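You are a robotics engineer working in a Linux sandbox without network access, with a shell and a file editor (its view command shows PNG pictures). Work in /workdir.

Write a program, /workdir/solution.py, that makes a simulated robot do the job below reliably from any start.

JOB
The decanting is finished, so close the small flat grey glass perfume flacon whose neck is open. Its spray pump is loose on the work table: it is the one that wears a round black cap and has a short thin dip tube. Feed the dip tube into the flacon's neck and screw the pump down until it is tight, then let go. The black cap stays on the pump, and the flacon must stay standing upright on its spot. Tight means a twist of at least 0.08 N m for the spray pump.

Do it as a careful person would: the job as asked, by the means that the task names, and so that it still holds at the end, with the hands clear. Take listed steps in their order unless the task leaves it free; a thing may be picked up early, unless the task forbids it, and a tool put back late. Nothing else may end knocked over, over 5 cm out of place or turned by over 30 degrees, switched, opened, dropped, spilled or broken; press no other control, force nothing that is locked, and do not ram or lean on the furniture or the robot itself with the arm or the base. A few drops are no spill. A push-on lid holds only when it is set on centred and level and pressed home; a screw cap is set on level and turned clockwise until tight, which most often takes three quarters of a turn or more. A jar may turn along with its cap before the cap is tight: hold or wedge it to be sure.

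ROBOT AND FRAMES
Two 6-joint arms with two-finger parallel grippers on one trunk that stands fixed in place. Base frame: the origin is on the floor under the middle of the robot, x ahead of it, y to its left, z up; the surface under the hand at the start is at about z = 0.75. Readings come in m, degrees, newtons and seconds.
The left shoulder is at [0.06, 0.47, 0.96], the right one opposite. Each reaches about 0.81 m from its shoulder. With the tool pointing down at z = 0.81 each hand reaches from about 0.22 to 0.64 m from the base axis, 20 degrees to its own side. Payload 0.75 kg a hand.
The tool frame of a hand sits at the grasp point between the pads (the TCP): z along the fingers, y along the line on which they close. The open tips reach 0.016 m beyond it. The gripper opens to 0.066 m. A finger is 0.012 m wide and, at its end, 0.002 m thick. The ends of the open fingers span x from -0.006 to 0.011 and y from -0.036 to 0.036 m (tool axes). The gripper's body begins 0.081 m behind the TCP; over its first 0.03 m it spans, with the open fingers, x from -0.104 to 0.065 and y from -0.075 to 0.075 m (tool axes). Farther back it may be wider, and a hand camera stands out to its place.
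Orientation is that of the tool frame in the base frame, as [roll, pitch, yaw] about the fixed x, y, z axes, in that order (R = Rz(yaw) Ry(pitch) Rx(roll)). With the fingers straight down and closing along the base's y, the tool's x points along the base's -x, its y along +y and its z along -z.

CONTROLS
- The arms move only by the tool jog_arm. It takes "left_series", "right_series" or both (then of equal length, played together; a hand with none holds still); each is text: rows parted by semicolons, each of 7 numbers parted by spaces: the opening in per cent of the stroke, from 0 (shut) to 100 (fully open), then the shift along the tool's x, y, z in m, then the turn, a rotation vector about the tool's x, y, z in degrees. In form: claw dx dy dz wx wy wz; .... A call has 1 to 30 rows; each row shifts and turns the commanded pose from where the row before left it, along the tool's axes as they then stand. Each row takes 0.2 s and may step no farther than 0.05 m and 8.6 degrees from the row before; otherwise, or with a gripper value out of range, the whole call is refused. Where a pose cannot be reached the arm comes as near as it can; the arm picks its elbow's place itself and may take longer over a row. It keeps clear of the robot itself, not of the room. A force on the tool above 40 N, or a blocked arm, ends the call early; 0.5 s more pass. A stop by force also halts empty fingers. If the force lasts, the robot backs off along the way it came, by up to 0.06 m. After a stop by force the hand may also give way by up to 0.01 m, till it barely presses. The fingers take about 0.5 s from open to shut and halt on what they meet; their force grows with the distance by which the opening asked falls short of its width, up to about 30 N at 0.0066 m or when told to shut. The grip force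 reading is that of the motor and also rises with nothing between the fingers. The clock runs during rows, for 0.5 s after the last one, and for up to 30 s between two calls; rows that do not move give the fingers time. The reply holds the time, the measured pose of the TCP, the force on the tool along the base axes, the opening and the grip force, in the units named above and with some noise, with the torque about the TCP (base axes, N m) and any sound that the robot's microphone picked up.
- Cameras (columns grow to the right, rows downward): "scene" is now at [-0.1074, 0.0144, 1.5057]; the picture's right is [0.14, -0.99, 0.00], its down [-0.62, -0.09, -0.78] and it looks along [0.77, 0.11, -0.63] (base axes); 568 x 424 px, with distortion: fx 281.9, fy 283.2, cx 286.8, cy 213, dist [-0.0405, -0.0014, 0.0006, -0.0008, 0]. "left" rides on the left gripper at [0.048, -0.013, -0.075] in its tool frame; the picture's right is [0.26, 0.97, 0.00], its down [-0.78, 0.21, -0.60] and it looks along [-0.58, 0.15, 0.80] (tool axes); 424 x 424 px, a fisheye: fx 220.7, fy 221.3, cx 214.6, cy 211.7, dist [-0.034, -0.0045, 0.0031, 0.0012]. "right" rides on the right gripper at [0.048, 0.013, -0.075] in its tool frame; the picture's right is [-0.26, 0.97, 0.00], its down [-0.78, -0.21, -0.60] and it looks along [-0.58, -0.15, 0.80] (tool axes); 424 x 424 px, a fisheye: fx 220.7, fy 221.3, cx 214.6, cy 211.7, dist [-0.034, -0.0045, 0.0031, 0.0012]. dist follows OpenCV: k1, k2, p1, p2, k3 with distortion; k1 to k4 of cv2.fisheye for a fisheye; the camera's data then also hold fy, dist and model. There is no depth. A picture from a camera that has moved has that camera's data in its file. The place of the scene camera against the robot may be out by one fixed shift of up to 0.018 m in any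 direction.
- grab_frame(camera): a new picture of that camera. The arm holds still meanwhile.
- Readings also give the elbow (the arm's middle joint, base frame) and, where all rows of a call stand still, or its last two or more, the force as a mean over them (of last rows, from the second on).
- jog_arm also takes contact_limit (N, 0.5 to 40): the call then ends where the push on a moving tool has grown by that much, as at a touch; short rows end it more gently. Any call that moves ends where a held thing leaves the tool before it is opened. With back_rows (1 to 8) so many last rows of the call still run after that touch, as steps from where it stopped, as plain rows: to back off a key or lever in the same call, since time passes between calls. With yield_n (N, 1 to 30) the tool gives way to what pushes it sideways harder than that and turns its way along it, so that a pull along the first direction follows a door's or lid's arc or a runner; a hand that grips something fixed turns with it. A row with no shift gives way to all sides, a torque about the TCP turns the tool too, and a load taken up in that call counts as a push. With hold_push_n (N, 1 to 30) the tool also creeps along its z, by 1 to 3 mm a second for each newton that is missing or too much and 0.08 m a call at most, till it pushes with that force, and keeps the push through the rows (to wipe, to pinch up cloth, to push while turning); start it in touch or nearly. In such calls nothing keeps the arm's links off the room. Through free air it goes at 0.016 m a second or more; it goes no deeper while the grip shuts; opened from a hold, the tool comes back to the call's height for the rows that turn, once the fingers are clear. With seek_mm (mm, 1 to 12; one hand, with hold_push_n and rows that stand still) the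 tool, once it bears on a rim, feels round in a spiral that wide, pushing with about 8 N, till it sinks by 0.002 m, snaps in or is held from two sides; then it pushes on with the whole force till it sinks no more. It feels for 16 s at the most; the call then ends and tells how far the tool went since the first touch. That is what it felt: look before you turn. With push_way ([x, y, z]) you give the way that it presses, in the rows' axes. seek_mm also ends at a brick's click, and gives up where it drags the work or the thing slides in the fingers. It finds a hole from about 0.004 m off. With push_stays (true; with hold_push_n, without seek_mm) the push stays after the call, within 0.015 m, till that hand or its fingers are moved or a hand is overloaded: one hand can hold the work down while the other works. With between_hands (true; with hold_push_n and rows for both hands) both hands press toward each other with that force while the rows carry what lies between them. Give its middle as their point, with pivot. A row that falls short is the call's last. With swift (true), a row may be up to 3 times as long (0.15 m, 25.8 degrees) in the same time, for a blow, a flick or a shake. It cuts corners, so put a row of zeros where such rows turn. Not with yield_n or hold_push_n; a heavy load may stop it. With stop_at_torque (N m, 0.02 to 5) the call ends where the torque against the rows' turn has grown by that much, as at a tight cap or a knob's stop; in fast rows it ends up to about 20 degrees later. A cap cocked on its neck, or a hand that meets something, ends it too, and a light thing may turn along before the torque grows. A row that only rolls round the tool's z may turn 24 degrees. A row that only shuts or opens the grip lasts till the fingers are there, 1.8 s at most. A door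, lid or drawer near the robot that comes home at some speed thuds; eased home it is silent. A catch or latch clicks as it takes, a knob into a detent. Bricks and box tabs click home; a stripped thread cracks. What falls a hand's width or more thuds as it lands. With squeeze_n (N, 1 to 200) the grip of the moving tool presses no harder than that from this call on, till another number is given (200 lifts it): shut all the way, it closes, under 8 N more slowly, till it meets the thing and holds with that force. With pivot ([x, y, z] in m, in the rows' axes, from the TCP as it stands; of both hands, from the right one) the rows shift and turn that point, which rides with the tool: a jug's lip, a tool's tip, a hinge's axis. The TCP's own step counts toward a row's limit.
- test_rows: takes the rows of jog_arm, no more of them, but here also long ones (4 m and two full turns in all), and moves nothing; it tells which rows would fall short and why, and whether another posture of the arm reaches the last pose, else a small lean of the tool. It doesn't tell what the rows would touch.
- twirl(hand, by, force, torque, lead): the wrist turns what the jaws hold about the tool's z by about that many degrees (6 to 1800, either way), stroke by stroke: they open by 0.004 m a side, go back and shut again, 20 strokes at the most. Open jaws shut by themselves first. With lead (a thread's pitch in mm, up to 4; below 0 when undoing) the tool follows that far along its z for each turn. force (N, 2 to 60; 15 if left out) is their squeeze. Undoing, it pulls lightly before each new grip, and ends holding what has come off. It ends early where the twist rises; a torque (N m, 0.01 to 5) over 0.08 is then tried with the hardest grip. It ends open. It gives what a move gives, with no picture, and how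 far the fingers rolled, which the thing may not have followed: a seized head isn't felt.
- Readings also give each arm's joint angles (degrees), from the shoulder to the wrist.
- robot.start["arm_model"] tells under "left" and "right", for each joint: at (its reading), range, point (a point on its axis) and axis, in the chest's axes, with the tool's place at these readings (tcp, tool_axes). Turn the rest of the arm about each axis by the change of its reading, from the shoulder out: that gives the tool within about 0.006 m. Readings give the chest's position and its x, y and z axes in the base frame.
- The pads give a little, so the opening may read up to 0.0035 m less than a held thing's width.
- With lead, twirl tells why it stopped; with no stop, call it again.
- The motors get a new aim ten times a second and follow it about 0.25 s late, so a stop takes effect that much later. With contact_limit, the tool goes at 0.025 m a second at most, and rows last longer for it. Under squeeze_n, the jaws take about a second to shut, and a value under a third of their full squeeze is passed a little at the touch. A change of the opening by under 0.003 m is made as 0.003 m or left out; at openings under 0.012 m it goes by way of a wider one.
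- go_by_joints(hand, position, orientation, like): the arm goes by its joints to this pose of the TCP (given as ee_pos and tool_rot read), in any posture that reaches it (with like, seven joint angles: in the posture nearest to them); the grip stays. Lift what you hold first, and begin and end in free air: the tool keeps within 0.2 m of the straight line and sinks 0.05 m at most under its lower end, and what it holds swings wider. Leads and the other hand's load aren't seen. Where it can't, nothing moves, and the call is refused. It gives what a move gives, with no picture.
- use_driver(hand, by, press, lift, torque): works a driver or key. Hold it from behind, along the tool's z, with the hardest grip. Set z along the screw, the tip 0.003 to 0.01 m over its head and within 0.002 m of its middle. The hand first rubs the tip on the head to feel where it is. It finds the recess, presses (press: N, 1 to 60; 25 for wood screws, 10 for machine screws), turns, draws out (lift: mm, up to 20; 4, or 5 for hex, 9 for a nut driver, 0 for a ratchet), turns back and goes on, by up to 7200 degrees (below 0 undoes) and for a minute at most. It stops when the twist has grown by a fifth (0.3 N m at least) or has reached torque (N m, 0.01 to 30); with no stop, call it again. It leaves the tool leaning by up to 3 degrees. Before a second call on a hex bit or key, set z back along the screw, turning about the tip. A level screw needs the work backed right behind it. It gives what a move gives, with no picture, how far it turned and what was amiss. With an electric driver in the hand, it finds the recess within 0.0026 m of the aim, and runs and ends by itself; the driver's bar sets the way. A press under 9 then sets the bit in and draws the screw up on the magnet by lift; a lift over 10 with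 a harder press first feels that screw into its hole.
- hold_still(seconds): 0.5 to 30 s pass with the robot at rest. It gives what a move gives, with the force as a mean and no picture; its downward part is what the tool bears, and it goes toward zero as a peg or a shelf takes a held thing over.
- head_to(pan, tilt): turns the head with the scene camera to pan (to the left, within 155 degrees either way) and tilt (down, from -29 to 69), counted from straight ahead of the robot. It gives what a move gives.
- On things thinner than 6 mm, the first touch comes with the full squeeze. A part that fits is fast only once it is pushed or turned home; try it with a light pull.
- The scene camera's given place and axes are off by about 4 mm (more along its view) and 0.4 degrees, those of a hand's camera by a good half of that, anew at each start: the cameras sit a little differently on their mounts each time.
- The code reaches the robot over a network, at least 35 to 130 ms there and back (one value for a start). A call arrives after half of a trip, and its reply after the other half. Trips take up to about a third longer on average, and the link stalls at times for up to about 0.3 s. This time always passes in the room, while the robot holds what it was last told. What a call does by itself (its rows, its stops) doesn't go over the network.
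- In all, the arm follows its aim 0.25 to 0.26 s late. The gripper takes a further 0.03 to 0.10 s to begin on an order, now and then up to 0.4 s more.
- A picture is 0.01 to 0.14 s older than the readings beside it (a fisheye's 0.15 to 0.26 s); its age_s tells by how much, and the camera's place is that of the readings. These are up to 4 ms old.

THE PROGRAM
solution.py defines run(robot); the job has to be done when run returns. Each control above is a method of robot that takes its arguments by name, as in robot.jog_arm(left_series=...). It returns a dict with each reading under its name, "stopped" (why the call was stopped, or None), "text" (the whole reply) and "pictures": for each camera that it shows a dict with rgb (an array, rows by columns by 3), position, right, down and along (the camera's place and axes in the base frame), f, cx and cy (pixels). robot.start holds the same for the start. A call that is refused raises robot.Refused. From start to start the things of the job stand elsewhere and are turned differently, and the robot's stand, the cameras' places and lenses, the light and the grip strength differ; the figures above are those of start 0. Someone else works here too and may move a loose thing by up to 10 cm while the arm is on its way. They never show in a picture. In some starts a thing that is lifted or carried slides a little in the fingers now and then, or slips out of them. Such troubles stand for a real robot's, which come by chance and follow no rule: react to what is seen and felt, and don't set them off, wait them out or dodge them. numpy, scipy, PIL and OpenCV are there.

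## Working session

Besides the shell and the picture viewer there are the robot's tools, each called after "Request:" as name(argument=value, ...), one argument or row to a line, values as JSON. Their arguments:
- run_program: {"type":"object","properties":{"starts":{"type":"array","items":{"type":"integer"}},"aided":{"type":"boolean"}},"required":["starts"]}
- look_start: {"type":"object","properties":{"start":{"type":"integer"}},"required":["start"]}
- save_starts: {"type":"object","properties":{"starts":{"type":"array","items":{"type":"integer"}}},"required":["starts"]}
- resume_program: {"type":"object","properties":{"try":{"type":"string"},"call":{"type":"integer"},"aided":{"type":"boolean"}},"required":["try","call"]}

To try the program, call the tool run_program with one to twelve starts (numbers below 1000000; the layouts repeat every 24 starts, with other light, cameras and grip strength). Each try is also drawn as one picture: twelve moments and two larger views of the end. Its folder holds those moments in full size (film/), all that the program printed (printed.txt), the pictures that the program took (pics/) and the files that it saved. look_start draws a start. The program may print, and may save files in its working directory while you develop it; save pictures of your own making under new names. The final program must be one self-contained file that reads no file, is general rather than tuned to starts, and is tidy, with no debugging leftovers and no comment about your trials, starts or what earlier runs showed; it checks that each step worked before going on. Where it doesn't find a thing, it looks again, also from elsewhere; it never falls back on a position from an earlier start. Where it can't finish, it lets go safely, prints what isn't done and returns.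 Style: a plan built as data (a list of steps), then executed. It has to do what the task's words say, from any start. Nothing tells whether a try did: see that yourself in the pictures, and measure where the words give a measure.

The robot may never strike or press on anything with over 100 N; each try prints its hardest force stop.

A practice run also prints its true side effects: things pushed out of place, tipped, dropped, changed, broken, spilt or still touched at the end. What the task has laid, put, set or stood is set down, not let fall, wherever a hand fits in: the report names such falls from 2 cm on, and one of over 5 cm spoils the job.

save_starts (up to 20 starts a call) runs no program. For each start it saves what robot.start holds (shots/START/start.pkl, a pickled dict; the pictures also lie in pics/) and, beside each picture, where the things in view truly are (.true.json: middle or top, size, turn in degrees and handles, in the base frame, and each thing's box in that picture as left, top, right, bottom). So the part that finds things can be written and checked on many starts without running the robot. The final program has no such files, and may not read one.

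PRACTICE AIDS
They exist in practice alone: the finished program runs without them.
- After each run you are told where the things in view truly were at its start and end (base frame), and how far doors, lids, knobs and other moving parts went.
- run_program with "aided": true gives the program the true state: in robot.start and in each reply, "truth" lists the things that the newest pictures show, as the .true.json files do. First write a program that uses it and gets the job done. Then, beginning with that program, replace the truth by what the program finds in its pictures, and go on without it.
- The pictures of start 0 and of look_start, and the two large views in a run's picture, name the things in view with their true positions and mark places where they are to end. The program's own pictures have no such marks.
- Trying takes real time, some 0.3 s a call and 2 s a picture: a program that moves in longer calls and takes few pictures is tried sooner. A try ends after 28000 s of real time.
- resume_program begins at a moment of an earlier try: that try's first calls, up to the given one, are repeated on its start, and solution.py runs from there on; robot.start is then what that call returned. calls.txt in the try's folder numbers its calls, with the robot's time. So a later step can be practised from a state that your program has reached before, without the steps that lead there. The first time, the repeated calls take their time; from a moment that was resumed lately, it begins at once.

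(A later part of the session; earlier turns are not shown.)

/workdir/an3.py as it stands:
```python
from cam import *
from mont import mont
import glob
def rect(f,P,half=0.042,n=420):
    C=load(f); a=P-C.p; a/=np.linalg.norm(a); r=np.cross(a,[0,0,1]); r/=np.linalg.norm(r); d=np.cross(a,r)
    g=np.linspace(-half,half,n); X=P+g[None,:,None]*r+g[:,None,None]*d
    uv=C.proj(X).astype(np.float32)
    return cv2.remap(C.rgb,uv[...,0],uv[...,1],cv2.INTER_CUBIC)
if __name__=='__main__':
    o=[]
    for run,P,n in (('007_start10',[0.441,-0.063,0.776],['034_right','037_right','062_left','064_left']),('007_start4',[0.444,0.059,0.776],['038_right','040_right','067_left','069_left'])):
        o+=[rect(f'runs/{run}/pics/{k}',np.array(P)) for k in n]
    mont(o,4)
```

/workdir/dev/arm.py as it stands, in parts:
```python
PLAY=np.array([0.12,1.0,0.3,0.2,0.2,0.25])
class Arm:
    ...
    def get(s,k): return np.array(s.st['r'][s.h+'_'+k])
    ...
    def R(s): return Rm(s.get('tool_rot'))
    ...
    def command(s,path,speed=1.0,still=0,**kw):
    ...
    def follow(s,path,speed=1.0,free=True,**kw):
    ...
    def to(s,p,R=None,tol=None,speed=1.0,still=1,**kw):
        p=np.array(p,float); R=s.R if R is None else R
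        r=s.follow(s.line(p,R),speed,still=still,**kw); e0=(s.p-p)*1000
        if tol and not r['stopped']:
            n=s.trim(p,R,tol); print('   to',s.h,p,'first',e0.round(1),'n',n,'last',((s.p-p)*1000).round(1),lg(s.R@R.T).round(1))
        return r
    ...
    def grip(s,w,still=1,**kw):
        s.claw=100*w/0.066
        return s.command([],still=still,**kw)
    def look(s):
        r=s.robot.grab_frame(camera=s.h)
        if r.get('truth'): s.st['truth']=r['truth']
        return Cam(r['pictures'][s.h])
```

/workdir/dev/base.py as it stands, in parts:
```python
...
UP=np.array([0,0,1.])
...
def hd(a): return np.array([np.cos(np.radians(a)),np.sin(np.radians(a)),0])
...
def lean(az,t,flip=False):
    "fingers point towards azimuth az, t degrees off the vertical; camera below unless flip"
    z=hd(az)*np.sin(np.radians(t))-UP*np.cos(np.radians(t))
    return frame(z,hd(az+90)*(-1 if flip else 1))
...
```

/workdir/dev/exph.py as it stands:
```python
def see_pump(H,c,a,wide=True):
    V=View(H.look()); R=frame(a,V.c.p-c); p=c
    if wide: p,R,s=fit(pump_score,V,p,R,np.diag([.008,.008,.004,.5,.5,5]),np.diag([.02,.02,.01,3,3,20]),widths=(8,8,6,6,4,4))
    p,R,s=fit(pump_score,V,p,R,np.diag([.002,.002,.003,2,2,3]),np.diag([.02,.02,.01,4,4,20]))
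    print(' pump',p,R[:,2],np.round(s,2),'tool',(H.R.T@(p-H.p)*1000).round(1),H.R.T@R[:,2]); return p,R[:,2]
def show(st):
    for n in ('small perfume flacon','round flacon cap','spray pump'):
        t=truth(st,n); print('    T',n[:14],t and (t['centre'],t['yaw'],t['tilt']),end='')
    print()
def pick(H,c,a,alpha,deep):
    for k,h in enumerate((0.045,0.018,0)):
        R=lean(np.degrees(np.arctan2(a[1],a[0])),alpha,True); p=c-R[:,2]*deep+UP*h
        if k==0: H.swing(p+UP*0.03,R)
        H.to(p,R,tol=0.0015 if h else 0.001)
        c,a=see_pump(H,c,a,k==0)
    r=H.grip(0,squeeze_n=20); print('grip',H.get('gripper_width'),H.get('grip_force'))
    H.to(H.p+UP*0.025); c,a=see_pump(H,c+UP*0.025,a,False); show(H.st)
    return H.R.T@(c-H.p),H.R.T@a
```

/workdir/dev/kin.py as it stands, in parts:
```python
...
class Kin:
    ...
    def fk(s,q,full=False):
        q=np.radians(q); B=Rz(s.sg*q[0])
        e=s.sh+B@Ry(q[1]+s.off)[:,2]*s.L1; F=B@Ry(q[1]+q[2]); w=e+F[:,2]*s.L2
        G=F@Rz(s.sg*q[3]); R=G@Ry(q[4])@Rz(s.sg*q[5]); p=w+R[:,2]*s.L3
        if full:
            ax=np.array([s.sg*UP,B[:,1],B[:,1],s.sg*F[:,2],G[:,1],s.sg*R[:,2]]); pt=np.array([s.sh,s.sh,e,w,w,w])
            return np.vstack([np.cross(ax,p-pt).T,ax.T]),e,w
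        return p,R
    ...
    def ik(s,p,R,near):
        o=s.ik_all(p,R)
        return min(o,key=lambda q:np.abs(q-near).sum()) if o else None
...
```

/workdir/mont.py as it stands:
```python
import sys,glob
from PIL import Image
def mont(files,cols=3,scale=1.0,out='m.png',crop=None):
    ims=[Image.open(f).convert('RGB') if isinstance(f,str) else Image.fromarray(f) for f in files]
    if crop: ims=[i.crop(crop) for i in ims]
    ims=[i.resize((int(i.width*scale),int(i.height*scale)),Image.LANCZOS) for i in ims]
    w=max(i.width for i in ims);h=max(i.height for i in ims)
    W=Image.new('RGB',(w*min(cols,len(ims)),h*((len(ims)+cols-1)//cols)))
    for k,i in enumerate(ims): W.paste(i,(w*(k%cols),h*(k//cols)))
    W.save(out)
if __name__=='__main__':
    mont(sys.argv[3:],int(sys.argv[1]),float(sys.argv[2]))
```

Request:
resume_program(
  try="runs/008_start22",
  call=68,
  aided=true,
)

```text
start 22: the program ran to its end; ended at 106 s after 43 calls; force stops 0; side effects: flacon grey overcap is still touched; picture: runs/010_start22/film.png
truly, at the start (base frame, m): small perfume flacon middle [0.34, 0.069, 0.776], turned 49.0 degrees; round flacon cap middle [0.474, 0.02, 0.76], turned -114.0 degrees; toner cap middle [0.601, -0.264, 0.918], turned 178.0 degrees; test tube middle [0.603, 0.167, 0.832], turned 90.0 degrees; flacon cap middle [0.583, -0.071, 0.764], turned 84.0 degrees; test tube middle [0.602, 0.142, 0.832], turned 90.0 degrees; flacon cap middle [0.579, -0.179, 0.764], turned 93.0 degrees; test tube middle [0.6, 0.117, 0.832], turned 90.0 degrees; test tube middle [0.596, 0.067, 0.832], turned 90.0 degrees; test tube middle [0.598, 0.092, 0.832], turned 90.0 degrees; toner bottle middle [0.601, -0.264, 0.835], turned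 178.0 degrees; dropper cap middle [0.647, 0.0, 0.806], turned 125.0 degrees; sample cap middle [0.633, -0.239, 0.815], turned 90.0 degrees; large storage basket middle [0.476, 0.482, 0.83], turned 89.0 degrees; white wiping cloth middle [0.475, 0.42, 0.754], its own corners [[0.538, 0.364, 0.754], [0.52, 0.492, 0.754], [0.411, 0.477, 0.754], [0.429, 0.348, 0.755]], 100% lying open; black perfume flacon middle [0.636, -0.077, 0.764], turned 84.0 degrees
truly, at the end (base frame, m): small perfume flacon middle [0.33, 0.037, 0.776], turned 32.0 degrees; round flacon cap middle [0.33, 0.036, 0.811], turned 80.0 degrees; test tube middle [0.596, 0.067, 0.832], turned 90.0 degrees; test tube middle [0.598, 0.092, 0.832], turned 90.0 degrees; test tube middle [0.6, 0.117, 0.832], turned 90.0 degrees; flacon cap middle [0.583, -0.071, 0.764], turned 84.0 degrees; test tube middle [0.602, 0.142, 0.832], turned 90.0 degrees; test tube rack middle [0.613, 0.104, 0.786], turned 86.0 degrees; test tube middle [0.603, 0.167, 0.832], turned 90.0 degrees; flacon cap middle [0.579, -0.179, 0.764], turned 93.0 degrees; dropper cap middle [0.647, 0.0, 0.806], turned 125.0 degrees; dropper bottle middle [0.647, 0.0, 0.785], turned 125.0 degrees; dropper cap middle [0.666, 0.035, 0.804], turned 120.0 degrees; dropper bottle middle [0.666, 0.035, 0.783], turned 120.0 degrees; black perfume flacon middle [0.636, -0.077, 0.764], turned 84.0 degrees; green perfume flacon middle [0.631, -0.176, 0.764], turned 93.0 degrees
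  0.9313]
    T small perfume  ([0.328, 0.043, 0.776], 41.0, 0)    T round flacon c ([0.325, 0.046, 0.815], 176.0, 13)    T spray pump None
t 91.9 [ 57.75    38.0049  79.197    0.0196  63.0373 -82.7785]
    T small perfume  ([0.328, 0.044, 0.776], 41.0, 2)    T round flacon c ([0.327, 0.044, 0.811], 174.0, 2)    T spray pump None
0.0204 [-4.8  5.5  5. ]
[0.3261 0.0482 0.8227] [-3.7  4.6  4.9] [ 0.26  0.3  -0.03] [-0.0659  0.1488 -0.4476 -0.4369 -0.4012  0.3258]
[0.3266 0.0475 0.8225] [-0.3  0.5  7.3] [0.35 0.32 0.01] [-0.0564  0.319  -0.3808 -0.4449 -0.387   0.6062]
[0.3273 0.0469 0.8222] [-0.2  2.1  8.9] [0.36 0.37 0.02] [-0.0361  0.5321 -0.4159 -0.4111 -0.2267  0.5446]
    T small perfume  ([0.329, 0.042, 0.776], 41.0, 0)    T round flacon c ([0.329, 0.043, 0.811], 174.0, 1)    T spray pump None
0 [0.3274 0.0472 0.8211] [-8.2 12.3  6.1] [-0.26 -0.19  0.06] [-0.0793  0.4976 -0.5884 -0.2122  0.0343 -0.2215] 
1 [0.3278 0.0473 0.8208] [-3.9  6.1  8. ] [ 0.19 -0.04  0.  ] [-0.0302  0.4496 -0.5636 -0.2213  0.0647 -0.1456] 
    T small perfume  ([0.33, 0.04, 0.776], 38.0, 0)    T round flacon c ([0.33, 0.04, 0.811], 134.0, 0)    T spray pump None
2 [0.3286 0.0477 0.8207] [-1.2  2.   6.6] [0.31 0.14 0.03] [ 0.0535  0.4223 -0.5341 -0.1703  0.055  -0.0148] 
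3 [0.3288 0.0474 0.8205] [-8.3 13.   2.3] [-0.4  -0.19  0.07] [ 0.1165  0.3202 -0.385  -0.348  -0.0263 -0.2433] 
    T small perfume  ([0.33, 0.038, 0.776], 33.0, 0)    T round flacon c ([0.33, 0.038, 0.811], 94.0, 0)    T spray pump None
  resync left None [ 0.0155  0.3153 -0.4862  0.1334  0.2632 -8.0592]
4 [0.3295 0.0474 0.82  ] [0.3 2.8 6.2] [-0.17  0.05  0.11] [-0.1289 -0.7292 -0.7655 -0.2203 -0.036   0.1583] 
  resync left None [ -0.313   -0.7246  -0.7998   0.2753  -0.0066 -19.3997]
5 [0.3294 0.0474 0.8199] [ 2.9 -0.3  5.4] [-0.01  0.14  0.07] [-0.1289 -0.7292 -0.7655 -0.2203 -0.036   0.1583] 
    T small perfume  ([0.33, 0.037, 0.776], 32.0, 0)    T round flacon c ([0.33, 0.037, 0.81], 81.0, 1)    T spray pump None
  resync left None [ -0.3758  -0.7414  -0.7515   0.3964  -0.0468 -19.8622]
6 [0.3292 0.0472 0.8199] [0.5 4.3 6.4] [-0.18  0.07  0.05] [-0.1289 -0.7292 -0.7655 -0.2203 -0.036   0.1583] 
  resync left None [ -0.2075  -0.717   -0.77    -0.0686  -0.0462 -19.768 ]
7 [0.329  0.0471 0.82  ] [-2.5  8.2  5. ] [-0.47 -0.13  0.09] [-0.1289 -0.7292 -0.7655 -0.2203 -0.036   0.1583] 
    T small perfume  ([0.33, 0.037, 0.776], 32.0, 0)    T round flacon c ([0.33, 0.036, 0.811], 80.0, 1)    T spray pump None
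```

```bash
cd /workdir; d=$(ls -d runs/* | tail -1); echo $d; tail -1 $d/calls.txt; python3 - <<E
from an3 import *
f=sorted(glob.glob('$d/pics/*right.png'))[-8:]; print([x[-13:] for x in f])
mont([rect(x,np.array([0.328,0.043,0.80]),0.05,360) for x in f],4)
E
```

```text
runs/010_start22
111 105.9 s grab_frame
['083_right.png', '111_right.png', '113_right.png', '118_right.png', '121_right.png', '125_right.png', '128_right.png', '131_right.png']
```

View /workdir/m.png

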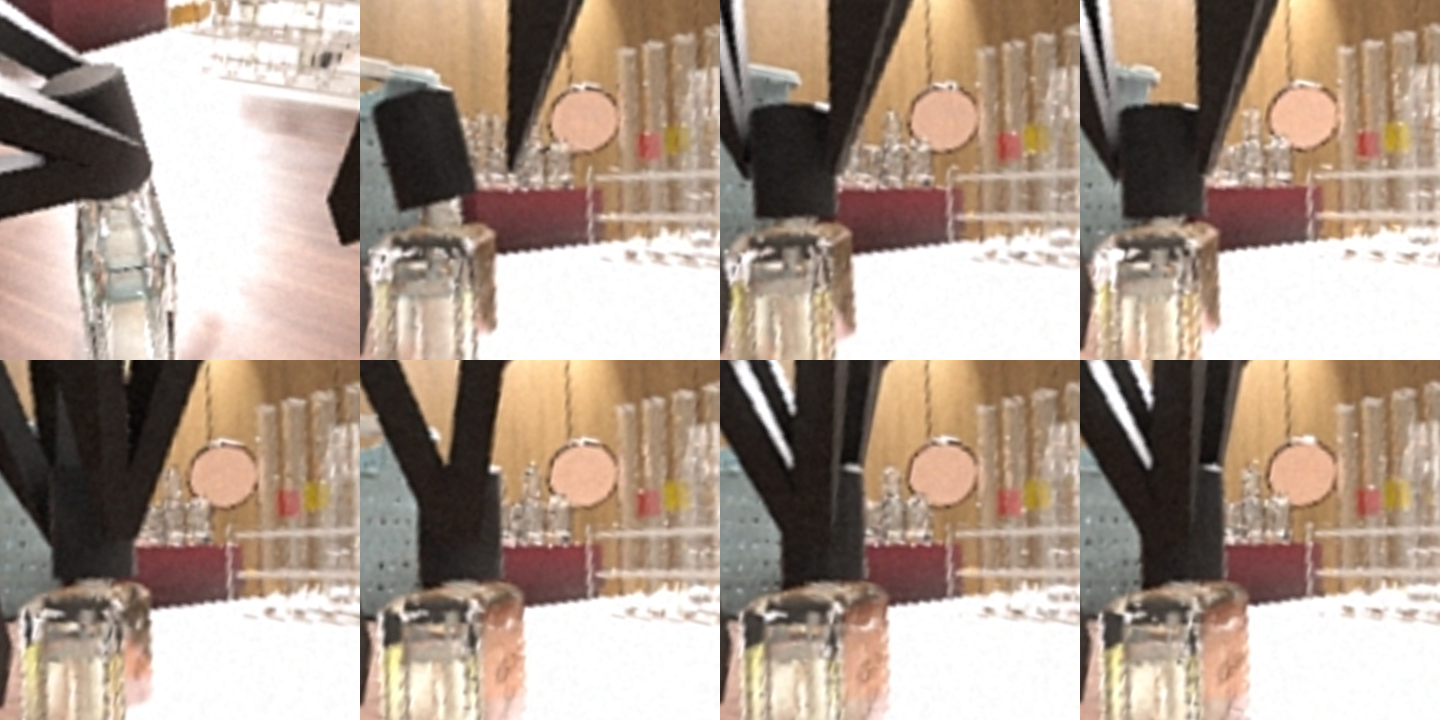

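```bash
cd /workdir; cat > dev/exp2.py <<'E'
def run(robot):
    st={'r':robot.start,'truth':robot.start.get('truth')}; L=Arm(robot,'left',st); A=Arm(robot,'right',st); H=L; H.claw=0
    N=np.array([0.33,0.037,0.802])
    A.to(N+UP*0.02-hd(50)*0.15,lean(50,55))
    for s in range(3):
        H.grip(0.032,still=2); H.to(H.p+UP*0.001)
        q=H.q; q[5]=30; H.follow([q],still=1)
        c,a=see_pump(H,H.p+H.R[:,2]*0.009,-UP,False); c=c-H.R[:,1]*0.0017
        H.to(c+UP*0.009,tol=0.0007)
        H.grip(0,squeeze_n=30); p0=H.p; R0=H.R; qp=H.qc.copy(); dq=H.K.ik(p0-UP*0.001,R0,H.q)-H.K.ik(p0,R0,H.q)
        for i in range(10):
            H.command([H.qc+dq*3]); f=H.get('ft_force')
            if f[2]>20: break
        A.look(); show(st); print('push',i,f,H.p-p0,H.get('gripper_width'),H.get('grip_force'))
        for i in range(9):
            q=H.qc.copy(); q[5]-=20; r=H.command([q],still=0); print(i,H.get('ft_force'),H.get('ft_torque'),(H.qc-H.q)[5].round(2),[l for l in r['text'].split('\n') if 'sound' in l or 'hear' in l],r['stopped'])
            if i%3==2: A.look(); show(st)
        H.command([H.qc-dq*10])
E
cat dev/base.py dev/kin.py dev/arm.py dev/vis.py dev/exph.py dev/exp2.py > solution.py; tail -3 runs/010_start22/calls.txt
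```

```text
109 105.1 s jog_arm
110 105.9 s jog_arm
111 105.9 s grab_frame
```

Request:
resume_program(
  try="runs/010_start22",
  call=110,
  aided=true,
)

```text
start 22: the program ran to its end; ended at 202 s after 98 calls; force stops 0; side effects: flacon grey was pushed out of place; flacon grey overcap is still touched; picture: runs/011_start22/film.png
truly, at the start (base frame, m): small perfume flacon middle [0.34, 0.069, 0.776], turned 49.0 degrees; round flacon cap middle [0.474, 0.02, 0.76], turned -114.0 degrees; toner cap middle [0.601, -0.264, 0.918], turned 178.0 degrees; test tube middle [0.603, 0.167, 0.832], turned 90.0 degrees; flacon cap middle [0.583, -0.071, 0.764], turned 84.0 degrees; test tube middle [0.602, 0.142, 0.832], turned 90.0 degrees; flacon cap middle [0.579, -0.179, 0.764], turned 93.0 degrees; test tube middle [0.6, 0.117, 0.832], turned 90.0 degrees; test tube middle [0.596, 0.067, 0.832], turned 90.0 degrees; test tube middle [0.598, 0.092, 0.832], turned 90.0 degrees; toner bottle middle [0.601, -0.264, 0.835], turned 178.0 degrees; dropper cap middle [0.647, 0.0, 0.806], turned 125.0 degrees; sample cap middle [0.633, -0.239, 0.815], turned 90.0 degrees; large storage basket middle [0.476, 0.482, 0.83], turned 89.0 degrees; white wiping cloth middle [0.475, 0.42, 0.754], its own corners [[0.538, 0.364, 0.754], [0.52, 0.492, 0.754], [0.411, 0.477, 0.754], [0.429, 0.348, 0.755]], 100% lying open; black perfume flacon middle [0.636, -0.077, 0.764], turned 84.0 degrees
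truly, at the end (base frame, m): small perfume flacon middle [0.35, 0.014, 0.776], turned 16.0 degrees; round flacon cap middle [0.35, 0.014, 0.809], turned -103.0 degrees; flacon cap middle [0.583, -0.071, 0.764], turned 84.0 degrees; test tube middle [0.596, 0.067, 0.832], turned 90.0 degrees; test tube middle [0.598, 0.092, 0.832], turned 90.0 degrees; test tube middle [0.6, 0.117, 0.832], turned 90.0 degrees; test tube rack middle [0.613, 0.104, 0.786], turned 86.0 degrees; test tube middle [0.602, 0.142, 0.832], turned 90.0 degrees; test tube middle [0.603, 0.167, 0.832], turned 90.0 degrees; dropper cap middle [0.647, 0.0, 0.806], turned 125.0 degrees; dropper bottle middle [0.647, 0.0, 0.785], turned 125.0 degrees; flacon cap middle [0.579, -0.179, 0.764], turned 93.0 degrees; yellow-capped sample vial middle [0.631, 0.14, 0.798], turned 86.0 degrees; black perfume flacon middle [0.636, -0.077, 0.764], turned 84.0 degrees; dropper cap middle [0.666, 0.035, 0.804], turned 120.0 degrees; dropper bottle middle [0.666, 0.035, 0.783], turned 120.0 degrees
p [0.3406 0.0407 0.8065] [ 0.0147  0.0226 -0.9996] [ 0.79 -0.18] tool [-1.8  2.3  7.4] [0.0538 0.0234 0.9983]
   to left [0.3398 0.0392 0.8155] first [-1.5 -0.2 -0.2] n 3 last [ 0.2 -0.3  1.9] [ 0.1  0.2 -0.2]
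    T small perfume  ([0.339, 0.028, 0.776], 37.0, 3)    T round flacon c ([0.341, 0.026, 0.81], -106.0, 3)    T spray pump None
push 6 [-2.1  3.6 20.1] [ 0.0039 -0.0053 -0.0003] 0.0201 33.0
0 [-3.4  5.5 16.2] [-0.17 -0.17  0.06] -0.27 [] None
1 [-1.5  2.8 16.6] [-0.11  0.23  0.07] 0.13 [] None
2 [ 1.3 -1.6 16.9] [0.29 0.44 0.03] -0.15 [] None
    T small perfume  ([0.341, 0.026, 0.776], 32.0, 0)    T round flacon c ([0.341, 0.026, 0.809], -166.0, 2)    T spray pump None
3 [-2.3  2.4 16.7] [0.29 0.37 0.04] -0.35 [] None
4 [-3.2  5.2 16. ] [-0.15  0.2   0.08] -0.25 [] None
5 [-4.8  6.5 15.4] [-0.16 -0.01  0.09] -0.04 [] None
    T small perfume  ([0.342, 0.024, 0.776], 26.0, 2)    T round flacon c ([0.341, 0.026, 0.809], 136.0, 4)    T spray pump None
6 [-5.7  6.  14.4] [-0.08  0.01  0.09] -0.3 [] None
7 [-4.5  4.8 13. ] [-0.07 -0.05  0.07] -0.09 [] None
8 [-2.5  3.1 13.4] [-0.02  0.01  0.1 ] -0.25 [] None
    T small perfume  ([0.342, 0.023, 0.776], 25.0, 0)    T round flacon c ([0.342, 0.024, 0.809], 77.0, 1)    T spray pump None
 pump [0.3456 0.0323 0.8058] [ 0.0273  0.0234 -0.9994] [ 0.74 -0.05] tool [-7.8 -0.7  5.6] [0.0483 0.0371 0.9981]
   to left [0.3447 0.0308 0.8148] first [-0.8 -0.3  4.4] n 3 last [ 1.1 -1.5  1.5] [0. 0. 0.]
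    T small perfume  ([0.345, 0.017, 0.776], 28.0, 2)    T round flacon c ([0.346, 0.017, 0.809], 76.0, 2)    T spray pump None
push 7 [-2.4  3.7 20.1] [ 0.0044 -0.0063 -0.0004] 0.0201 33.0
0 [-0.6 -2.3 19. ] [0.4  0.13 0.02] -0.05 [] None
1 [-1.9 -0.8 17.6] [-0.08  0.25  0.08] -0.55 [] None
2 [-7.6  9.4 17.7] [-0.25  0.02  0.03] -0.29 [] None
    T small perfume  ([0.348, 0.016, 0.776], 21.0, 0)    T round flacon c ([0.347, 0.016, 0.809], 18.0, 2)    T spray pump None
3 [-0.8 -3.1 18.1] [0.07 0.49 0.1 ] -0.31 [] None
4 [-5.5  6.  16.1] [-0.19  0.2   0.12] -0.36 [] None
5 [-2.3  2.  17.3] [0.37 0.33 0.16] -0.25 [] None
    T small perfume  ([0.349, 0.015, 0.776], 18.0, 1)    T round flacon c ([0.349, 0.016, 0.809], -42.0, 3)    T spray pump None
6 [-4.5  2.8 16.2] [0.23 0.07 0.12] -0.38 [] None
7 [-2.5  0.7 15.7] [0.4  0.04 0.08] -0.15 [] None
8 [-7.4  7.9 14.7] [ 0.23 -0.05  0.06] 0.2 [] None
    T small perfume  ([0.35, 0.013, 0.776], 16.0, 0)    T round flacon c ([0.35, 0.013, 0.809], -103.0, 1)    T spray pump None
```

```bash
cd /workdir; d=$(ls -d runs/* | tail -1); echo $d; tail -1 $d/calls.txt; head -24 $d/printed.txt | cut -c1-170
```

```text
runs/011_start22
208 202.2 s jog_arm
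  resync right None [ 3.3762 -7.0996 10.5101  0.4004  4.7802  3.4485]
 pump [0.3341 0.0447 0.807 ] [-0.0204  0.0445 -0.9988] [ 0.8  -0.02] tool [-8.   4.3 14.7] [0.0608 0.004  0.9981]
   to left [0.3333 0.0433 0.8159] first [-5.3  0.1 -5.7] n 3 last [ 0.9 -0.2 -0.4] [-0.4 -0.5 -0.2]
    T small perfume  ([0.338, 0.029, 0.776], 37.0, 3)    T round flacon c ([0.339, 0.028, 0.811], 78.0, 3)    T spray pump None
push 9 [ 1.4 -2.7 13.7] [ 0.0053 -0.0061 -0.0003] 0.0199 33.2
0 [ 5.  -7.3 15.5] [0.32 0.22 0.03] -0.3 [] None
1 [-0.7  2.2  9.8] [-0.13  0.06  0.06] -0.3 [] None
2 [ 1.  -1.5 12.4] [-0.02  0.19  0.01] -0.19 [] None
    T small perfume  ([0.34, 0.027, 0.776], 30.0, 1)    T round flacon c ([0.339, 0.027, 0.81], 16.0, 3)    T spray pump None
3 [-4.8 10.2 10.2] [-0.08  0.15  0.03] -0.1 [] None
4 [ 0.4  1.8 10. ] [0.33 0.25 0.07] -0.26 [] None
5 [ 1.5 -0.3 11. ] [0.4  0.19 0.03] -0.13 [] None
    T small perfume  ([0.339, 0.028, 0.777], 28.0, 4)    T round flacon c ([0.338, 0.03, 0.81], -46.0, 5)    T spray pump None
6 [ 4.9 -6.3 10.6] [ 0.36  0.17 -0.02] -0.11 [] None
7 [-6.2 10.2  7.1] [-0.34 -0.21 -0.02] -0.24 [] None
8 [ 1.3 -0.5  8.3] [-0.26 -0.1  -0.02] -0.05 [] None
    T small perfume  ([0.339, 0.028, 0.777], 29.0, 4)    T round flacon c ([0.337, 0.03, 0.81], -106.0, 4)    T spray pump None
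 pump [0.3406 0.0407 0.8065] [ 0.0147  0.0226 -0.9996] [ 0.79 -0.18] tool [-1.8  2.3  7.4] [0.0538 0.0234 0.9983]
   to left [0.3398 0.0392 0.8155] first [-1.5 -0.2 -0.2] n 3 last [ 0.2 -0.3  1.9] [ 0.1  0.2 -0.2]
    T small perfume  ([0.339, 0.028, 0.776], 37.0, 3)    T round flacon c ([0.341, 0.026, 0.81], -106.0, 3)    T spray pump None
push 6 [-2.1  3.6 20.1] [ 0.0039 -0.0053 -0.0003] 0.0201 33.0
0 [-3.4  5.5 16.2] [-0.17 -0.17  0.06] -0.27 [] None
1 [-1.5  2.8 16.6] [-0.11  0.23  0.07] 0.13 [] None
2 [ 1.3 -1.6 16.9] [0.29 0.44 0.03] -0.15 [] None
```

```bash
cd /workdir; cat > dev/exp2.py <<'E'
def extra(r):
    ks=('time','left_','right_','chest','head','left joints','right joints')
    return [l for l in r['text'].split('\n') if not l.startswith(ks)]
def run(robot):
    st={'r':robot.start,'truth':robot.start.get('truth')}; L=Arm(robot,'left',st); A=Arm(robot,'right',st); H=L; H.claw=0
    N=np.array([0.33,0.037,0.802])
    A.to(N+UP*0.02-hd(50)*0.15,lean(50,55))
    H.grip(0.042,still=2); H.to(H.p+UP*0.03)
    c=H.p+H.R[:,2]*0.04; obs=[]; T=[]
    for q6 in (30,-60,-150):
        q=H.q
        if q6<0:
            for k in (60,30): q[5]=q6+k; H.follow([q]); T.append(H.get('ft_torque')[2])
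        q[5]=q6; H.follow([q],still=1)
        c,a=see_pump(H,c,-UP,True); obs.append((c,H.R))
    print('free',T)
    M=np.vstack([np.hstack([np.eye(2),R[:2,:2]]) for c,R in obs]); b=np.concatenate([c[:2] for c,R in obs]); x=np.linalg.lstsq(M,b,rcond=None)[0]
    print('centre',x,M@x-b); off=np.r_[x[2:],0]; c[:2]=x[:2]
    def push(F):
        p0=H.p; J=H.K.fk(H.q,True)[0]; tau=-J[2]; base=H.q+H.mid+PLAY*np.sign(tau)*(np.abs(tau)>0.05); k=np.array([5,5.4,7,1,1,1.])
        base=np.where(np.abs(tau)>0.05,base,H.qc)
        H.command([base+tau*F/k],still=1); print('push',F,H.get('ft_force'),(H.p-p0)*1000,H.qc-H.q)
    def turn(n,d=-20):
        o=[]
        for i in range(n):
            q=H.qc.copy(); q[5]+=d; r=H.command([q]); o.append((float(H.get('ft_torque')[2]),float(H.get('ft_force')[2]),float((H.qc-H.q)[5].round(2))))
            if extra(r): print(extra(r))
        print(o); A.look(); show(st)
    def relax(): H.command([np.r_[(H.q+H.mid)[:5],H.qc[5]]])
    for s in range(2):
        q=H.q; q[5]=45; H.follow([q],still=1)
        if s==0: H.to(c+UP*0.009,tol=0.0007)
        c,a=see_pump(H,H.p+H.R[:,2]*0.009,-UP,False); c=c-H.R@off
        H.to(c+UP*0.009,tol=0.0007)
        H.grip(0,squeeze_n=30); push(15); A.look(); show(st)
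        turn(5); turn(5)
        if s==0: relax(); H.grip(0.032,still=2)
    print('reverse'); turn(3,10); turn(2,-15)
    relax(); print('no push'); turn(2,10); turn(2,-10)
E
cat dev/base.py dev/kin.py dev/arm.py dev/vis.py dev/exph.py dev/exp2.py > solution.py
```

```text
(no output)
```

Request:
resume_program(
  try="runs/010_start22",
  call=110,
  aided=true,
)

```text
start 22: the program ran to its end; ended at 189 s after 76 calls; force stops 0; side effects: flacon grey overcap is still touched; picture: runs/012_start22/film.png
truly, at the start (base frame, m): small perfume flacon middle [0.34, 0.069, 0.776], turned 49.0 degrees; round flacon cap middle [0.474, 0.02, 0.76], turned -114.0 degrees; toner cap middle [0.601, -0.264, 0.918], turned 178.0 degrees; test tube middle [0.603, 0.167, 0.832], turned 90.0 degrees; flacon cap middle [0.583, -0.071, 0.764], turned 84.0 degrees; test tube middle [0.602, 0.142, 0.832], turned 90.0 degrees; flacon cap middle [0.579, -0.179, 0.764], turned 93.0 degrees; test tube middle [0.6, 0.117, 0.832], turned 90.0 degrees; test tube middle [0.596, 0.067, 0.832], turned 90.0 degrees; test tube middle [0.598, 0.092, 0.832], turned 90.0 degrees; toner bottle middle [0.601, -0.264, 0.835], turned 178.0 degrees; dropper cap middle [0.647, 0.0, 0.806], turned 125.0 degrees; sample cap middle [0.633, -0.239, 0.815], turned 90.0 degrees; large storage basket middle [0.476, 0.482, 0.83], turned 89.0 degrees; white wiping cloth middle [0.475, 0.42, 0.754], its own corners [[0.538, 0.364, 0.754], [0.52, 0.492, 0.754], [0.411, 0.477, 0.754], [0.429, 0.348, 0.755]], 100% lying open; black perfume flacon middle [0.636, -0.077, 0.764], turned 84.0 degrees
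truly, at the end (base frame, m): small perfume flacon middle [0.312, 0.039, 0.776], turned 10.0 degrees; round flacon cap middle [0.312, 0.039, 0.809], turned 47.0 degrees; test tube middle [0.596, 0.067, 0.832], turned 90.0 degrees; test tube middle [0.598, 0.092, 0.832], turned 90.0 degrees; flacon cap middle [0.583, -0.071, 0.764], turned 84.0 degrees; test tube middle [0.6, 0.117, 0.832], turned 90.0 degrees; test tube middle [0.602, 0.142, 0.832], turned 90.0 degrees; test tube rack middle [0.613, 0.104, 0.786], turned 86.0 degrees; wide sample cap middle [0.627, 0.09, 0.82], turned 90.0 degrees; test tube middle [0.603, 0.167, 0.832], turned 90.0 degrees; gold-capped sample vial middle [0.627, 0.09, 0.787], turned 90.0 degrees; flacon cap middle [0.579, -0.179, 0.764], turned 93.0 degrees; dropper cap middle [0.647, 0.0, 0.806], turned 125.0 degrees; dropper bottle middle [0.647, 0.0, 0.785], turned 125.0 degrees; dropper cap middle [0.666, 0.035, 0.804], turned 120.0 degrees; black perfume flacon middle [0.636, -0.077, 0.764], turned 84.0 degrees
.8082] [-0.0122 -0.0038 -0.9999] [ 0.78 -0.11] tool [-3.6  1.9  1.3] [ 0.016  -0.0277  0.9995]
   to left [0.3288 0.0418 0.817 ] first [-1.7  2.6 -5.3] n 2 last [-0.  -0.5  0.3] [ 0.  -0.   0.2]
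push 15 [-2.7  3.5 15.8] [-0.9  0.8 -1.4] [-0.8168  1.291   0.2095 -0.0661  0.0336  0.2281]
    T small perfume  ([0.328, 0.033, 0.776], 33.0, 1)    T round flacon c ([0.329, 0.033, 0.811], 81.0, 1)    T spray pump None
[(0.01, 16.4, -0.09), (0.08, 16.0, -0.37), (0.01, 14.5, 0.04), (0.08, 14.0, -0.14), (0.14, 15.1, -0.37)]
    T small perfume  ([0.328, 0.033, 0.776], 32.0, 1)    T round flacon c ([0.328, 0.033, 0.81], -18.0, 1)    T spray pump None
[(0.07, 13.5, -0.35), (0.03, 12.6, -0.09), (0.08, 11.6, -0.32), (0.06, 10.9, -0.32), (-0.01, 15.9, -0.04)]
    T small perfume  ([0.325, 0.036, 0.776], 36.0, 0)    T round flacon c ([0.325, 0.037, 0.809], -119.0, 1)    T spray pump None
 pump [0.3272 0.0444 0.8086] [ 0.0735 -0.0068 -0.9973] [ 0.59 -0.05] tool [5.2 3.8 8.3] [-0.0643 -0.0049  0.9979]
   to left [0.3229 0.0411 0.8175] first [-0.5 -0.4 -6.3] n 3 last [-0.2  0.3 -0.3] [-0.2  0.  -0.1]
push 15 [ 3.2 -4.4 13.6] [-0.7  1.1 -0.7] [-0.5176  0.653   0.8032 -0.0143 -0.476   0.3978]
    T small perfume  ([0.324, 0.034, 0.776], 36.0, 0)    T round flacon c ([0.324, 0.034, 0.809], -118.0, 0)    T spray pump None
[(0.08, 16.1, -0.2), (0.11, 14.7, -0.41), (0.14, 13.7, -0.29), (0.11, 12.0, -0.49), (0.04, 11.6, -0.19)]
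    T small perfume  ([0.321, 0.033, 0.776], 30.0, 1)    T round flacon c ([0.32, 0.033, 0.809], 147.0, 2)    T spray pump None
[(0.13, 10.8, -0.56), (0.17, 11.0, -0.7), (0.13, 10.7, -0.55), (0.04, 9.4, -0.57), (0.05, 11.1, -0.38)]
    T small perfume  ([0.313, 0.037, 0.776], 10.0, 0)    T round flacon c ([0.312, 0.037, 0.809], 47.0, 1)    T spray pump None
reverse
[(-0.03, 9.7, 0.91), (-0.02, 14.3, 0.7), (-0.13, 12.6, 1.12)]
    T small perfume  ([0.313, 0.037, 0.776], 12.0, 0)    T round flacon c ([0.313, 0.037, 0.809], 76.0, 0)    T spray pump None
[(0.0, 13.5, -0.38), (0.03, 9.7, -0.21)]
    T small perfume  ([0.312, 0.038, 0.776], 11.0, 0)    T round flacon c ([0.312, 0.038, 0.809], 47.0, 0)    T spray pump None
no push
[(-0.12, 0.8, 1.04), (-0.09, 0.1, 0.65)]
    T small perfume  ([0.312, 0.036, 0.776], 29.0, 1)    T round flacon c ([0.312, 0.037, 0.809], 66.0, 1)    T spray pump None
[(0.09, 0.3, -0.42), (0.03, -0.2, -0.19)]
    T small perfume  ([0.312, 0.039, 0.776], 10.0, 0)    T round flacon c ([0.312, 0.039, 0.809], 47.0, 0)    T spray pump None
```

```bash
cd /workdir; d=$(ls -d runs/* | tail -1); echo $d; tail -1 $d/calls.txt; head -12 $d/printed.txt | cut -c1-170
```

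```text
runs/012_start22
186 189.3 s grab_frame
  resync right None [ 3.2542 -7.0698 10.531   0.1118  4.8216  3.6733]
 pump [0.3342 0.0449 0.8054] [-0.0361  0.0415 -0.9985] [ 0.79 -0.03] tool [-10.8   3.2  33.6] [ 0.0521 -0.0135  0.9986]
 pump [0.333  0.0421 0.8053] [-0.0351  0.0536 -0.9979] [ 0.66 -0.2 ] tool [-0.8 12.9 33.1] [-0.002  -0.05    0.9987]
 pump [0.3218 0.0427 0.7983] [-0.3024 -0.093  -0.9486] [ 0.77 -0.03] tool [ 3.   4.2 41.2] [-0.2091  0.258   0.9432]
free [np.float64(0.06), np.float64(0.07), np.float64(0.0), np.float64(0.04)]
centre [ 0.329   0.0449 -0.0034  0.0043] [-0.0001  0.0021 -0.0019 -0.0023  0.0021  0.0002]
   to left [0.329  0.0449 0.8073] first [-0.2 -2.1  3.6] n 3 last [ 0.2 -0.8  2.1] [-0.2 -0.1 -0. ]
 pump [0.3332 0.0451 0.8082] [-0.0122 -0.0038 -0.9999] [ 0.78 -0.11] tool [-3.6  1.9  1.3] [ 0.016  -0.0277  0.9995]
   to left [0.3288 0.0418 0.817 ] first [-1.7  2.6 -5.3] n 2 last [-0.  -0.5  0.3] [ 0.  -0.   0.2]
push 15 [-2.7  3.5 15.8] [-0.9  0.8 -1.4] [-0.8168  1.291   0.2095 -0.0661  0.0336  0.2281]
    T small perfume  ([0.328, 0.033, 0.776], 33.0, 1)    T round flacon c ([0.329, 0.033, 0.811], 81.0, 1)    T spray pump None
[(0.01, 16.4, -0.09), (0.08, 16.0, -0.37), (0.01, 14.5, 0.04), (0.08, 14.0, -0.14), (0.14, 15.1, -0.37)]
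```

```bash
cd /workdir; cat > dev/exp2.py <<'E'
def extra(r):
    ks=('time','left_','right_','chest','head','left joints','right joints')
    return [l for l in r['text'].split('\n') if not l.startswith(ks)]
def run(robot):
    st={'r':robot.start,'truth':robot.start.get('truth')}; L=Arm(robot,'left',st); A=Arm(robot,'right',st); H=L; H.claw=0
    def back(q6):
        H.grip(0.034,still=2); q=H.q; q[5]=q6; H.follow([q],still=1)
        c,a=see_pump(H,H.p+H.R[:,2]*0.009,-UP,False); c=c-H.R@[-0.001,0.002,0]; c[2]=0.8175
        H.to(c,tol=0.001); H.grip(0,squeeze_n=30)
    def push(F):
        p0=H.p; J=H.K.fk(H.q,True)[0]; tau=-J[2]; base=H.q+H.mid+PLAY*np.sign(tau); k=np.array([5,5.4,7,1,1,1.])
        base=np.where(np.abs(tau)>0.05,base,H.qc)
        H.command([base+tau*F/k],still=1); print('push',F,H.get('ft_force'),(H.p-p0)*1000,H.qc-H.q)
    def turn(d,**kw):
        rows=['0 0 0 0 0 0 %.3f'%(d/abs(d)*kw.get('rate',20))]*int(abs(d)/kw.pop('rate',20)); q0=H.q
        r=st['r']=robot.jog_arm(left_series=';'.join(rows),**kw); q=H.q
        H.qc[5]=q[5]
        print('turn',d,kw,'went',(q-q0)[5].round(1),H.get('ft_force'),H.get('ft_torque')[2],extra(r))
    def relax(): H.command([np.r_[(H.q+H.mid)[:5],H.qc[5]]])
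    back(45); push(24); A.look(); show(st)
    for T in (0.04,0.07,0.10,0.14,0.2):
        turn(-2,rate=2); turn(32,rate=4,stop_at_torque=T); A.look(); show(st)
        if H.get('ft_force')[2]<16: push(24)
    for k in range(2):
        if k: back(-160); push(18)
        turn(-int((40-H.q[5])/20)*20); A.look(); show(st)
        relax()
    back(-160); push(18); turn(-120); A.look(); show(st); relax()
    H.to(H.p+UP*0.012); A.look(); show(st)
E
cat dev/base.py dev/kin.py dev/arm.py dev/vis.py dev/exph.py dev/exp2.py > solution.py
```

```text
(no output)
```

Request:
resume_program(
  try="runs/012_start22",
  call=185,
  aided=true,
)

```text
start 22: the program ran to its end; ended at 261 s after 59 calls; force stops 0; side effects: flacon grey overcap is still touched; picture: runs/013_start22/film.png
truly, at the start (base frame, m): small perfume flacon middle [0.34, 0.069, 0.776], turned 49.0 degrees; round flacon cap middle [0.474, 0.02, 0.76], turned -114.0 degrees; toner cap middle [0.601, -0.264, 0.918], turned 178.0 degrees; test tube middle [0.603, 0.167, 0.832], turned 90.0 degrees; flacon cap middle [0.583, -0.071, 0.764], turned 84.0 degrees; test tube middle [0.602, 0.142, 0.832], turned 90.0 degrees; flacon cap middle [0.579, -0.179, 0.764], turned 93.0 degrees; test tube middle [0.6, 0.117, 0.832], turned 90.0 degrees; test tube middle [0.596, 0.067, 0.832], turned 90.0 degrees; test tube middle [0.598, 0.092, 0.832], turned 90.0 degrees; toner bottle middle [0.601, -0.264, 0.835], turned 178.0 degrees; dropper cap middle [0.647, 0.0, 0.806], turned 125.0 degrees; sample cap middle [0.633, -0.239, 0.815], turned 90.0 degrees; large storage basket middle [0.476, 0.482, 0.83], turned 89.0 degrees; white wiping cloth middle [0.475, 0.42, 0.754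], its own corners [[0.538, 0.364, 0.754], [0.52, 0.492, 0.754], [0.411, 0.477, 0.754], [0.429, 0.348, 0.755]], 100% lying open; black perfume flacon middle [0.636, -0.077, 0.764], turned 84.0 degrees
truly, at the end (base frame, m): small perfume flacon middle [0.315, 0.041, 0.777], turned 83.0 degrees; round flacon cap middle [0.314, 0.04, 0.811], turned -25.0 degrees; test tube middle [0.596, 0.067, 0.832], turned 90.0 degrees; test tube middle [0.598, 0.092, 0.832], turned 90.0 degrees; flacon cap middle [0.583, -0.071, 0.764], turned 84.0 degrees; test tube middle [0.6, 0.117, 0.832], turned 90.0 degrees; test tube middle [0.602, 0.142, 0.832], turned 90.0 degrees; test tube rack middle [0.613, 0.104, 0.786], turned 86.0 degrees; test tube middle [0.603, 0.167, 0.832], turned 90.0 degrees; flacon cap middle [0.579, -0.179, 0.764], turned 93.0 degrees; dropper cap middle [0.647, 0.0, 0.806], turned 125.0 degrees; dropper bottle middle [0.647, 0.0, 0.785], turned 125.0 degrees; dropper cap middle [0.666, 0.035, 0.804], turned 120.0 degrees; black perfume flacon middle [0.636, -0.077, 0.764], turned 84.0 degrees; dropper bottle middle [0.666, 0.035, 0.783], turned 120.0 degrees; green perfume flacon middle [0.631, -0.176, 0.764], turned 93.0 degrees
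] 0.04 []
    T small perfume  ([0.309, 0.037, 0.776], -2.0, 0)    T round flacon c ([0.309, 0.037, 0.809], 0.0, 1)    T spray pump None
push 24 [ 3.5 -5.7  2.6] [ 0.  -0.1  0.1] [ 0.0676  3.1706  1.1098 -0.1953  0.4895  0.0978]
turn -2 {} went 1.2 [ 0.6 -1.6  1.3] -0.08 []
turn 32 {'stop_at_torque': 0.1} went -31.3 [ 3.4 -6.6  2.3] 0.04 []
    T small perfume  ([0.307, 0.036, 0.776], -15.0, 0)    T round flacon c ([0.306, 0.036, 0.809], -31.0, 1)    T spray pump None
push 24 [ 2.5 -7.6  2. ] [0. 0. 0.] [ 0.0027  3.1673  1.0979 -0.2989  0.5563  0.0561]
turn -2 {} went 1.3 [ 2.6 -6.5  2.1] -0.05 []
turn 32 {'stop_at_torque': 0.14} went -31.0 [-1.2  1.6  1.7] 0.1 []
    T small perfume  ([0.305, 0.038, 0.776], -28.0, 1)    T round flacon c ([0.305, 0.038, 0.809], -60.0, 1)    T spray pump None
push 24 [ 3.8 -6.8  2.5] [0.4 0.1 0. ] [-0.0163  3.179   1.0655 -0.101   0.2713  0.0014]
turn -2 {} went 1.1 [-6.5  8.5  1.1] 0.0 []
turn 32 {'stop_at_torque': 0.2} went -31.2 [-1.4 -0.5  1.4] 0.01 []
    T small perfume  ([0.305, 0.039, 0.777], -56.0, 1)    T round flacon c ([0.304, 0.039, 0.809], -90.0, 2)    T spray pump None
push 24 [-5.5  6.8 -0.3] [ 0.  -0.1  0. ] [-0.003   3.1577  1.11   -0.2004  0.1597 -0.0022]
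turn -140 {} went 139.0 [-1.6  2.8  0.7] -0.15 []
    T small perfume  ([0.312, 0.039, 0.776], 81.0, 1)    T round flacon c ([0.312, 0.039, 0.809], 49.0, 2)    T spray pump None
 pump [0.3171 0.0387 0.8041] [-0.0086  0.0642 -0.9979] [ 0.77 -0.19] tool [-1.6  1.4 31. ] [-0.0958 -0.0514  0.9941]
   to left [0.3191 0.0396 0.8175] first [ 4.2 -6.  19.4] n 3 last [-0.9  1.  -1.6] [-0.   0.1 -0.1]
push 18 [-5.8 10.3 15.8] [ 0.   0.3 -0.7] [ 0.139   5.2579  2.1028 -0.073   0.3843 -0.7171]
turn -180 {} went 179.7 [ 5.7 -8.6 14.9] -0.04 []
    T small perfume  ([0.316, 0.035, 0.776], 82.0, 2)    T round flacon c ([0.315, 0.035, 0.81], -146.0, 2)    T spray pump None
 pump [0.3169 0.0416 0.8055] [ 0.0233  0.0261 -0.9994] [0.84 0.04] tool [-1.7  3.1  8.7] [-0.039  -0.0245  0.9989]
   to left [0.3189 0.0425 0.8175] first [ 0.2  0.8 -3.4] n 3 last [0.4 0.4 0.5] [-0.3 -0.2 -0. ]
push 18 [ 0.5  1.1 16.9] [0.1 0.2 0. ] [ 0.307   5.31    1.8523  0.2598  0.5908 -0.3647]
turn -120 {} went 119.2 [ 1.9  0.2 17.8] -0.03 []
    T small perfume  ([0.316, 0.035, 0.776], 82.0, 1)    T round flacon c ([0.316, 0.035, 0.811], -26.0, 2)    T spray pump None
    T small perfume  ([0.315, 0.041, 0.777], 83.0, 2)    T round flacon c ([0.314, 0.04, 0.811], -25.0, 2)    T spray pump None
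```

```bash
cd /workdir; d=$(ls -d runs/* | tail -1); echo $d; tail -1 $d/calls.txt; head -22 $d/printed.txt | cut -c1-250
```

```text
runs/013_start22
244 261.1 s grab_frame
 pump [0.3139 0.0476 0.8079] [ 0.0612 -0.0068 -0.9981] [ 0.65 -0.13] tool [6.4 3.7 8.7] [-0.0539  0.0003  0.9985]
   to left [0.3125 0.0459 0.8175] first [ 0.8 -0.5 -2.6] n 1 last [-0.1  0.3  0.9] [-0.1 -0.3 -0.3]
push 24 [ 3.  -6.  18.9] [ 0.   0.5 -0.3] [ 0.0585  3.1812  1.0238 -0.1208  0.5205  0.4977]
    T small perfume  ([0.311, 0.038, 0.776], 13.0, 0)    T round flacon c ([0.311, 0.038, 0.809], 50.0, 1)    T spray pump None
turn -2 {} went 1.4 [ 1.9 -5.1 20. ] -0.08 []
turn 32 {'stop_at_torque': 0.04} went -30.3 [ 4.9 -8.8  2.6] -0.1 ['stopped in row 8 (left hand): the torque grew by the amount asked; the commanded pose is now the measured one']
    T small perfume  ([0.31, 0.038, 0.776], 13.0, 0)    T round flacon c ([0.31, 0.038, 0.809], 28.0, 0)    T spray pump None
push 24 [ 1.6 -2.7  1.3] [0.  0.  0.1] [ 0.081   3.178   1.0958 -0.0624  0.3953 -0.1559]
turn -2 {} went 1.8 [ 0.5 -1.9  1.9] -0.08 []
turn 32 {'stop_at_torque': 0.07} went -31.0 [ 4.8 -6.6  2. ] 0.04 []
    T small perfume  ([0.309, 0.037, 0.776], -2.0, 0)    T round flacon c ([0.309, 0.037, 0.809], 0.0, 1)    T spray pump None
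push 24 [ 3.5 -5.7  2.6] [ 0.  -0.1  0.1] [ 0.0676  3.1706  1.1098 -0.1953  0.4895  0.0978]
turn -2 {} went 1.2 [ 0.6 -1.6  1.3] -0.08 []
turn 32 {'stop_at_torque': 0.1} went -31.3 [ 3.4 -6.6  2.3] 0.04 []
    T small perfume  ([0.307, 0.036, 0.776], -15.0, 0)    T round flacon c ([0.306, 0.036, 0.809], -31.0, 1)    T spray pump None
push 24 [ 2.5 -7.6  2. ] [0. 0. 0.] [ 0.0027  3.1673  1.0979 -0.2989  0.5563  0.0561]
turn -2 {} went 1.3 [ 2.6 -6.5  2.1] -0.05 []
turn 32 {'stop_at_torque': 0.14} went -31.0 [-1.2  1.6  1.7] 0.1 []
    T small perfume  ([0.305, 0.038, 0.776], -28.0, 1)    T round flacon c ([0.305, 0.038, 0.809], -60.0, 1)    T spray pump None
push 24 [ 3.8 -6.8  2.5] [0.4 0.1 0. ] [-0.0163  3.179   1.0655 -0.101   0.2713  0.0014]
turn -2 {} went 1.1 [-6.5  8.5  1.1] 0.0 []
turn 32 {'stop_at_torque': 0.2} went -31.2 [-1.4 -0.5  1.4] 0.01 []
```

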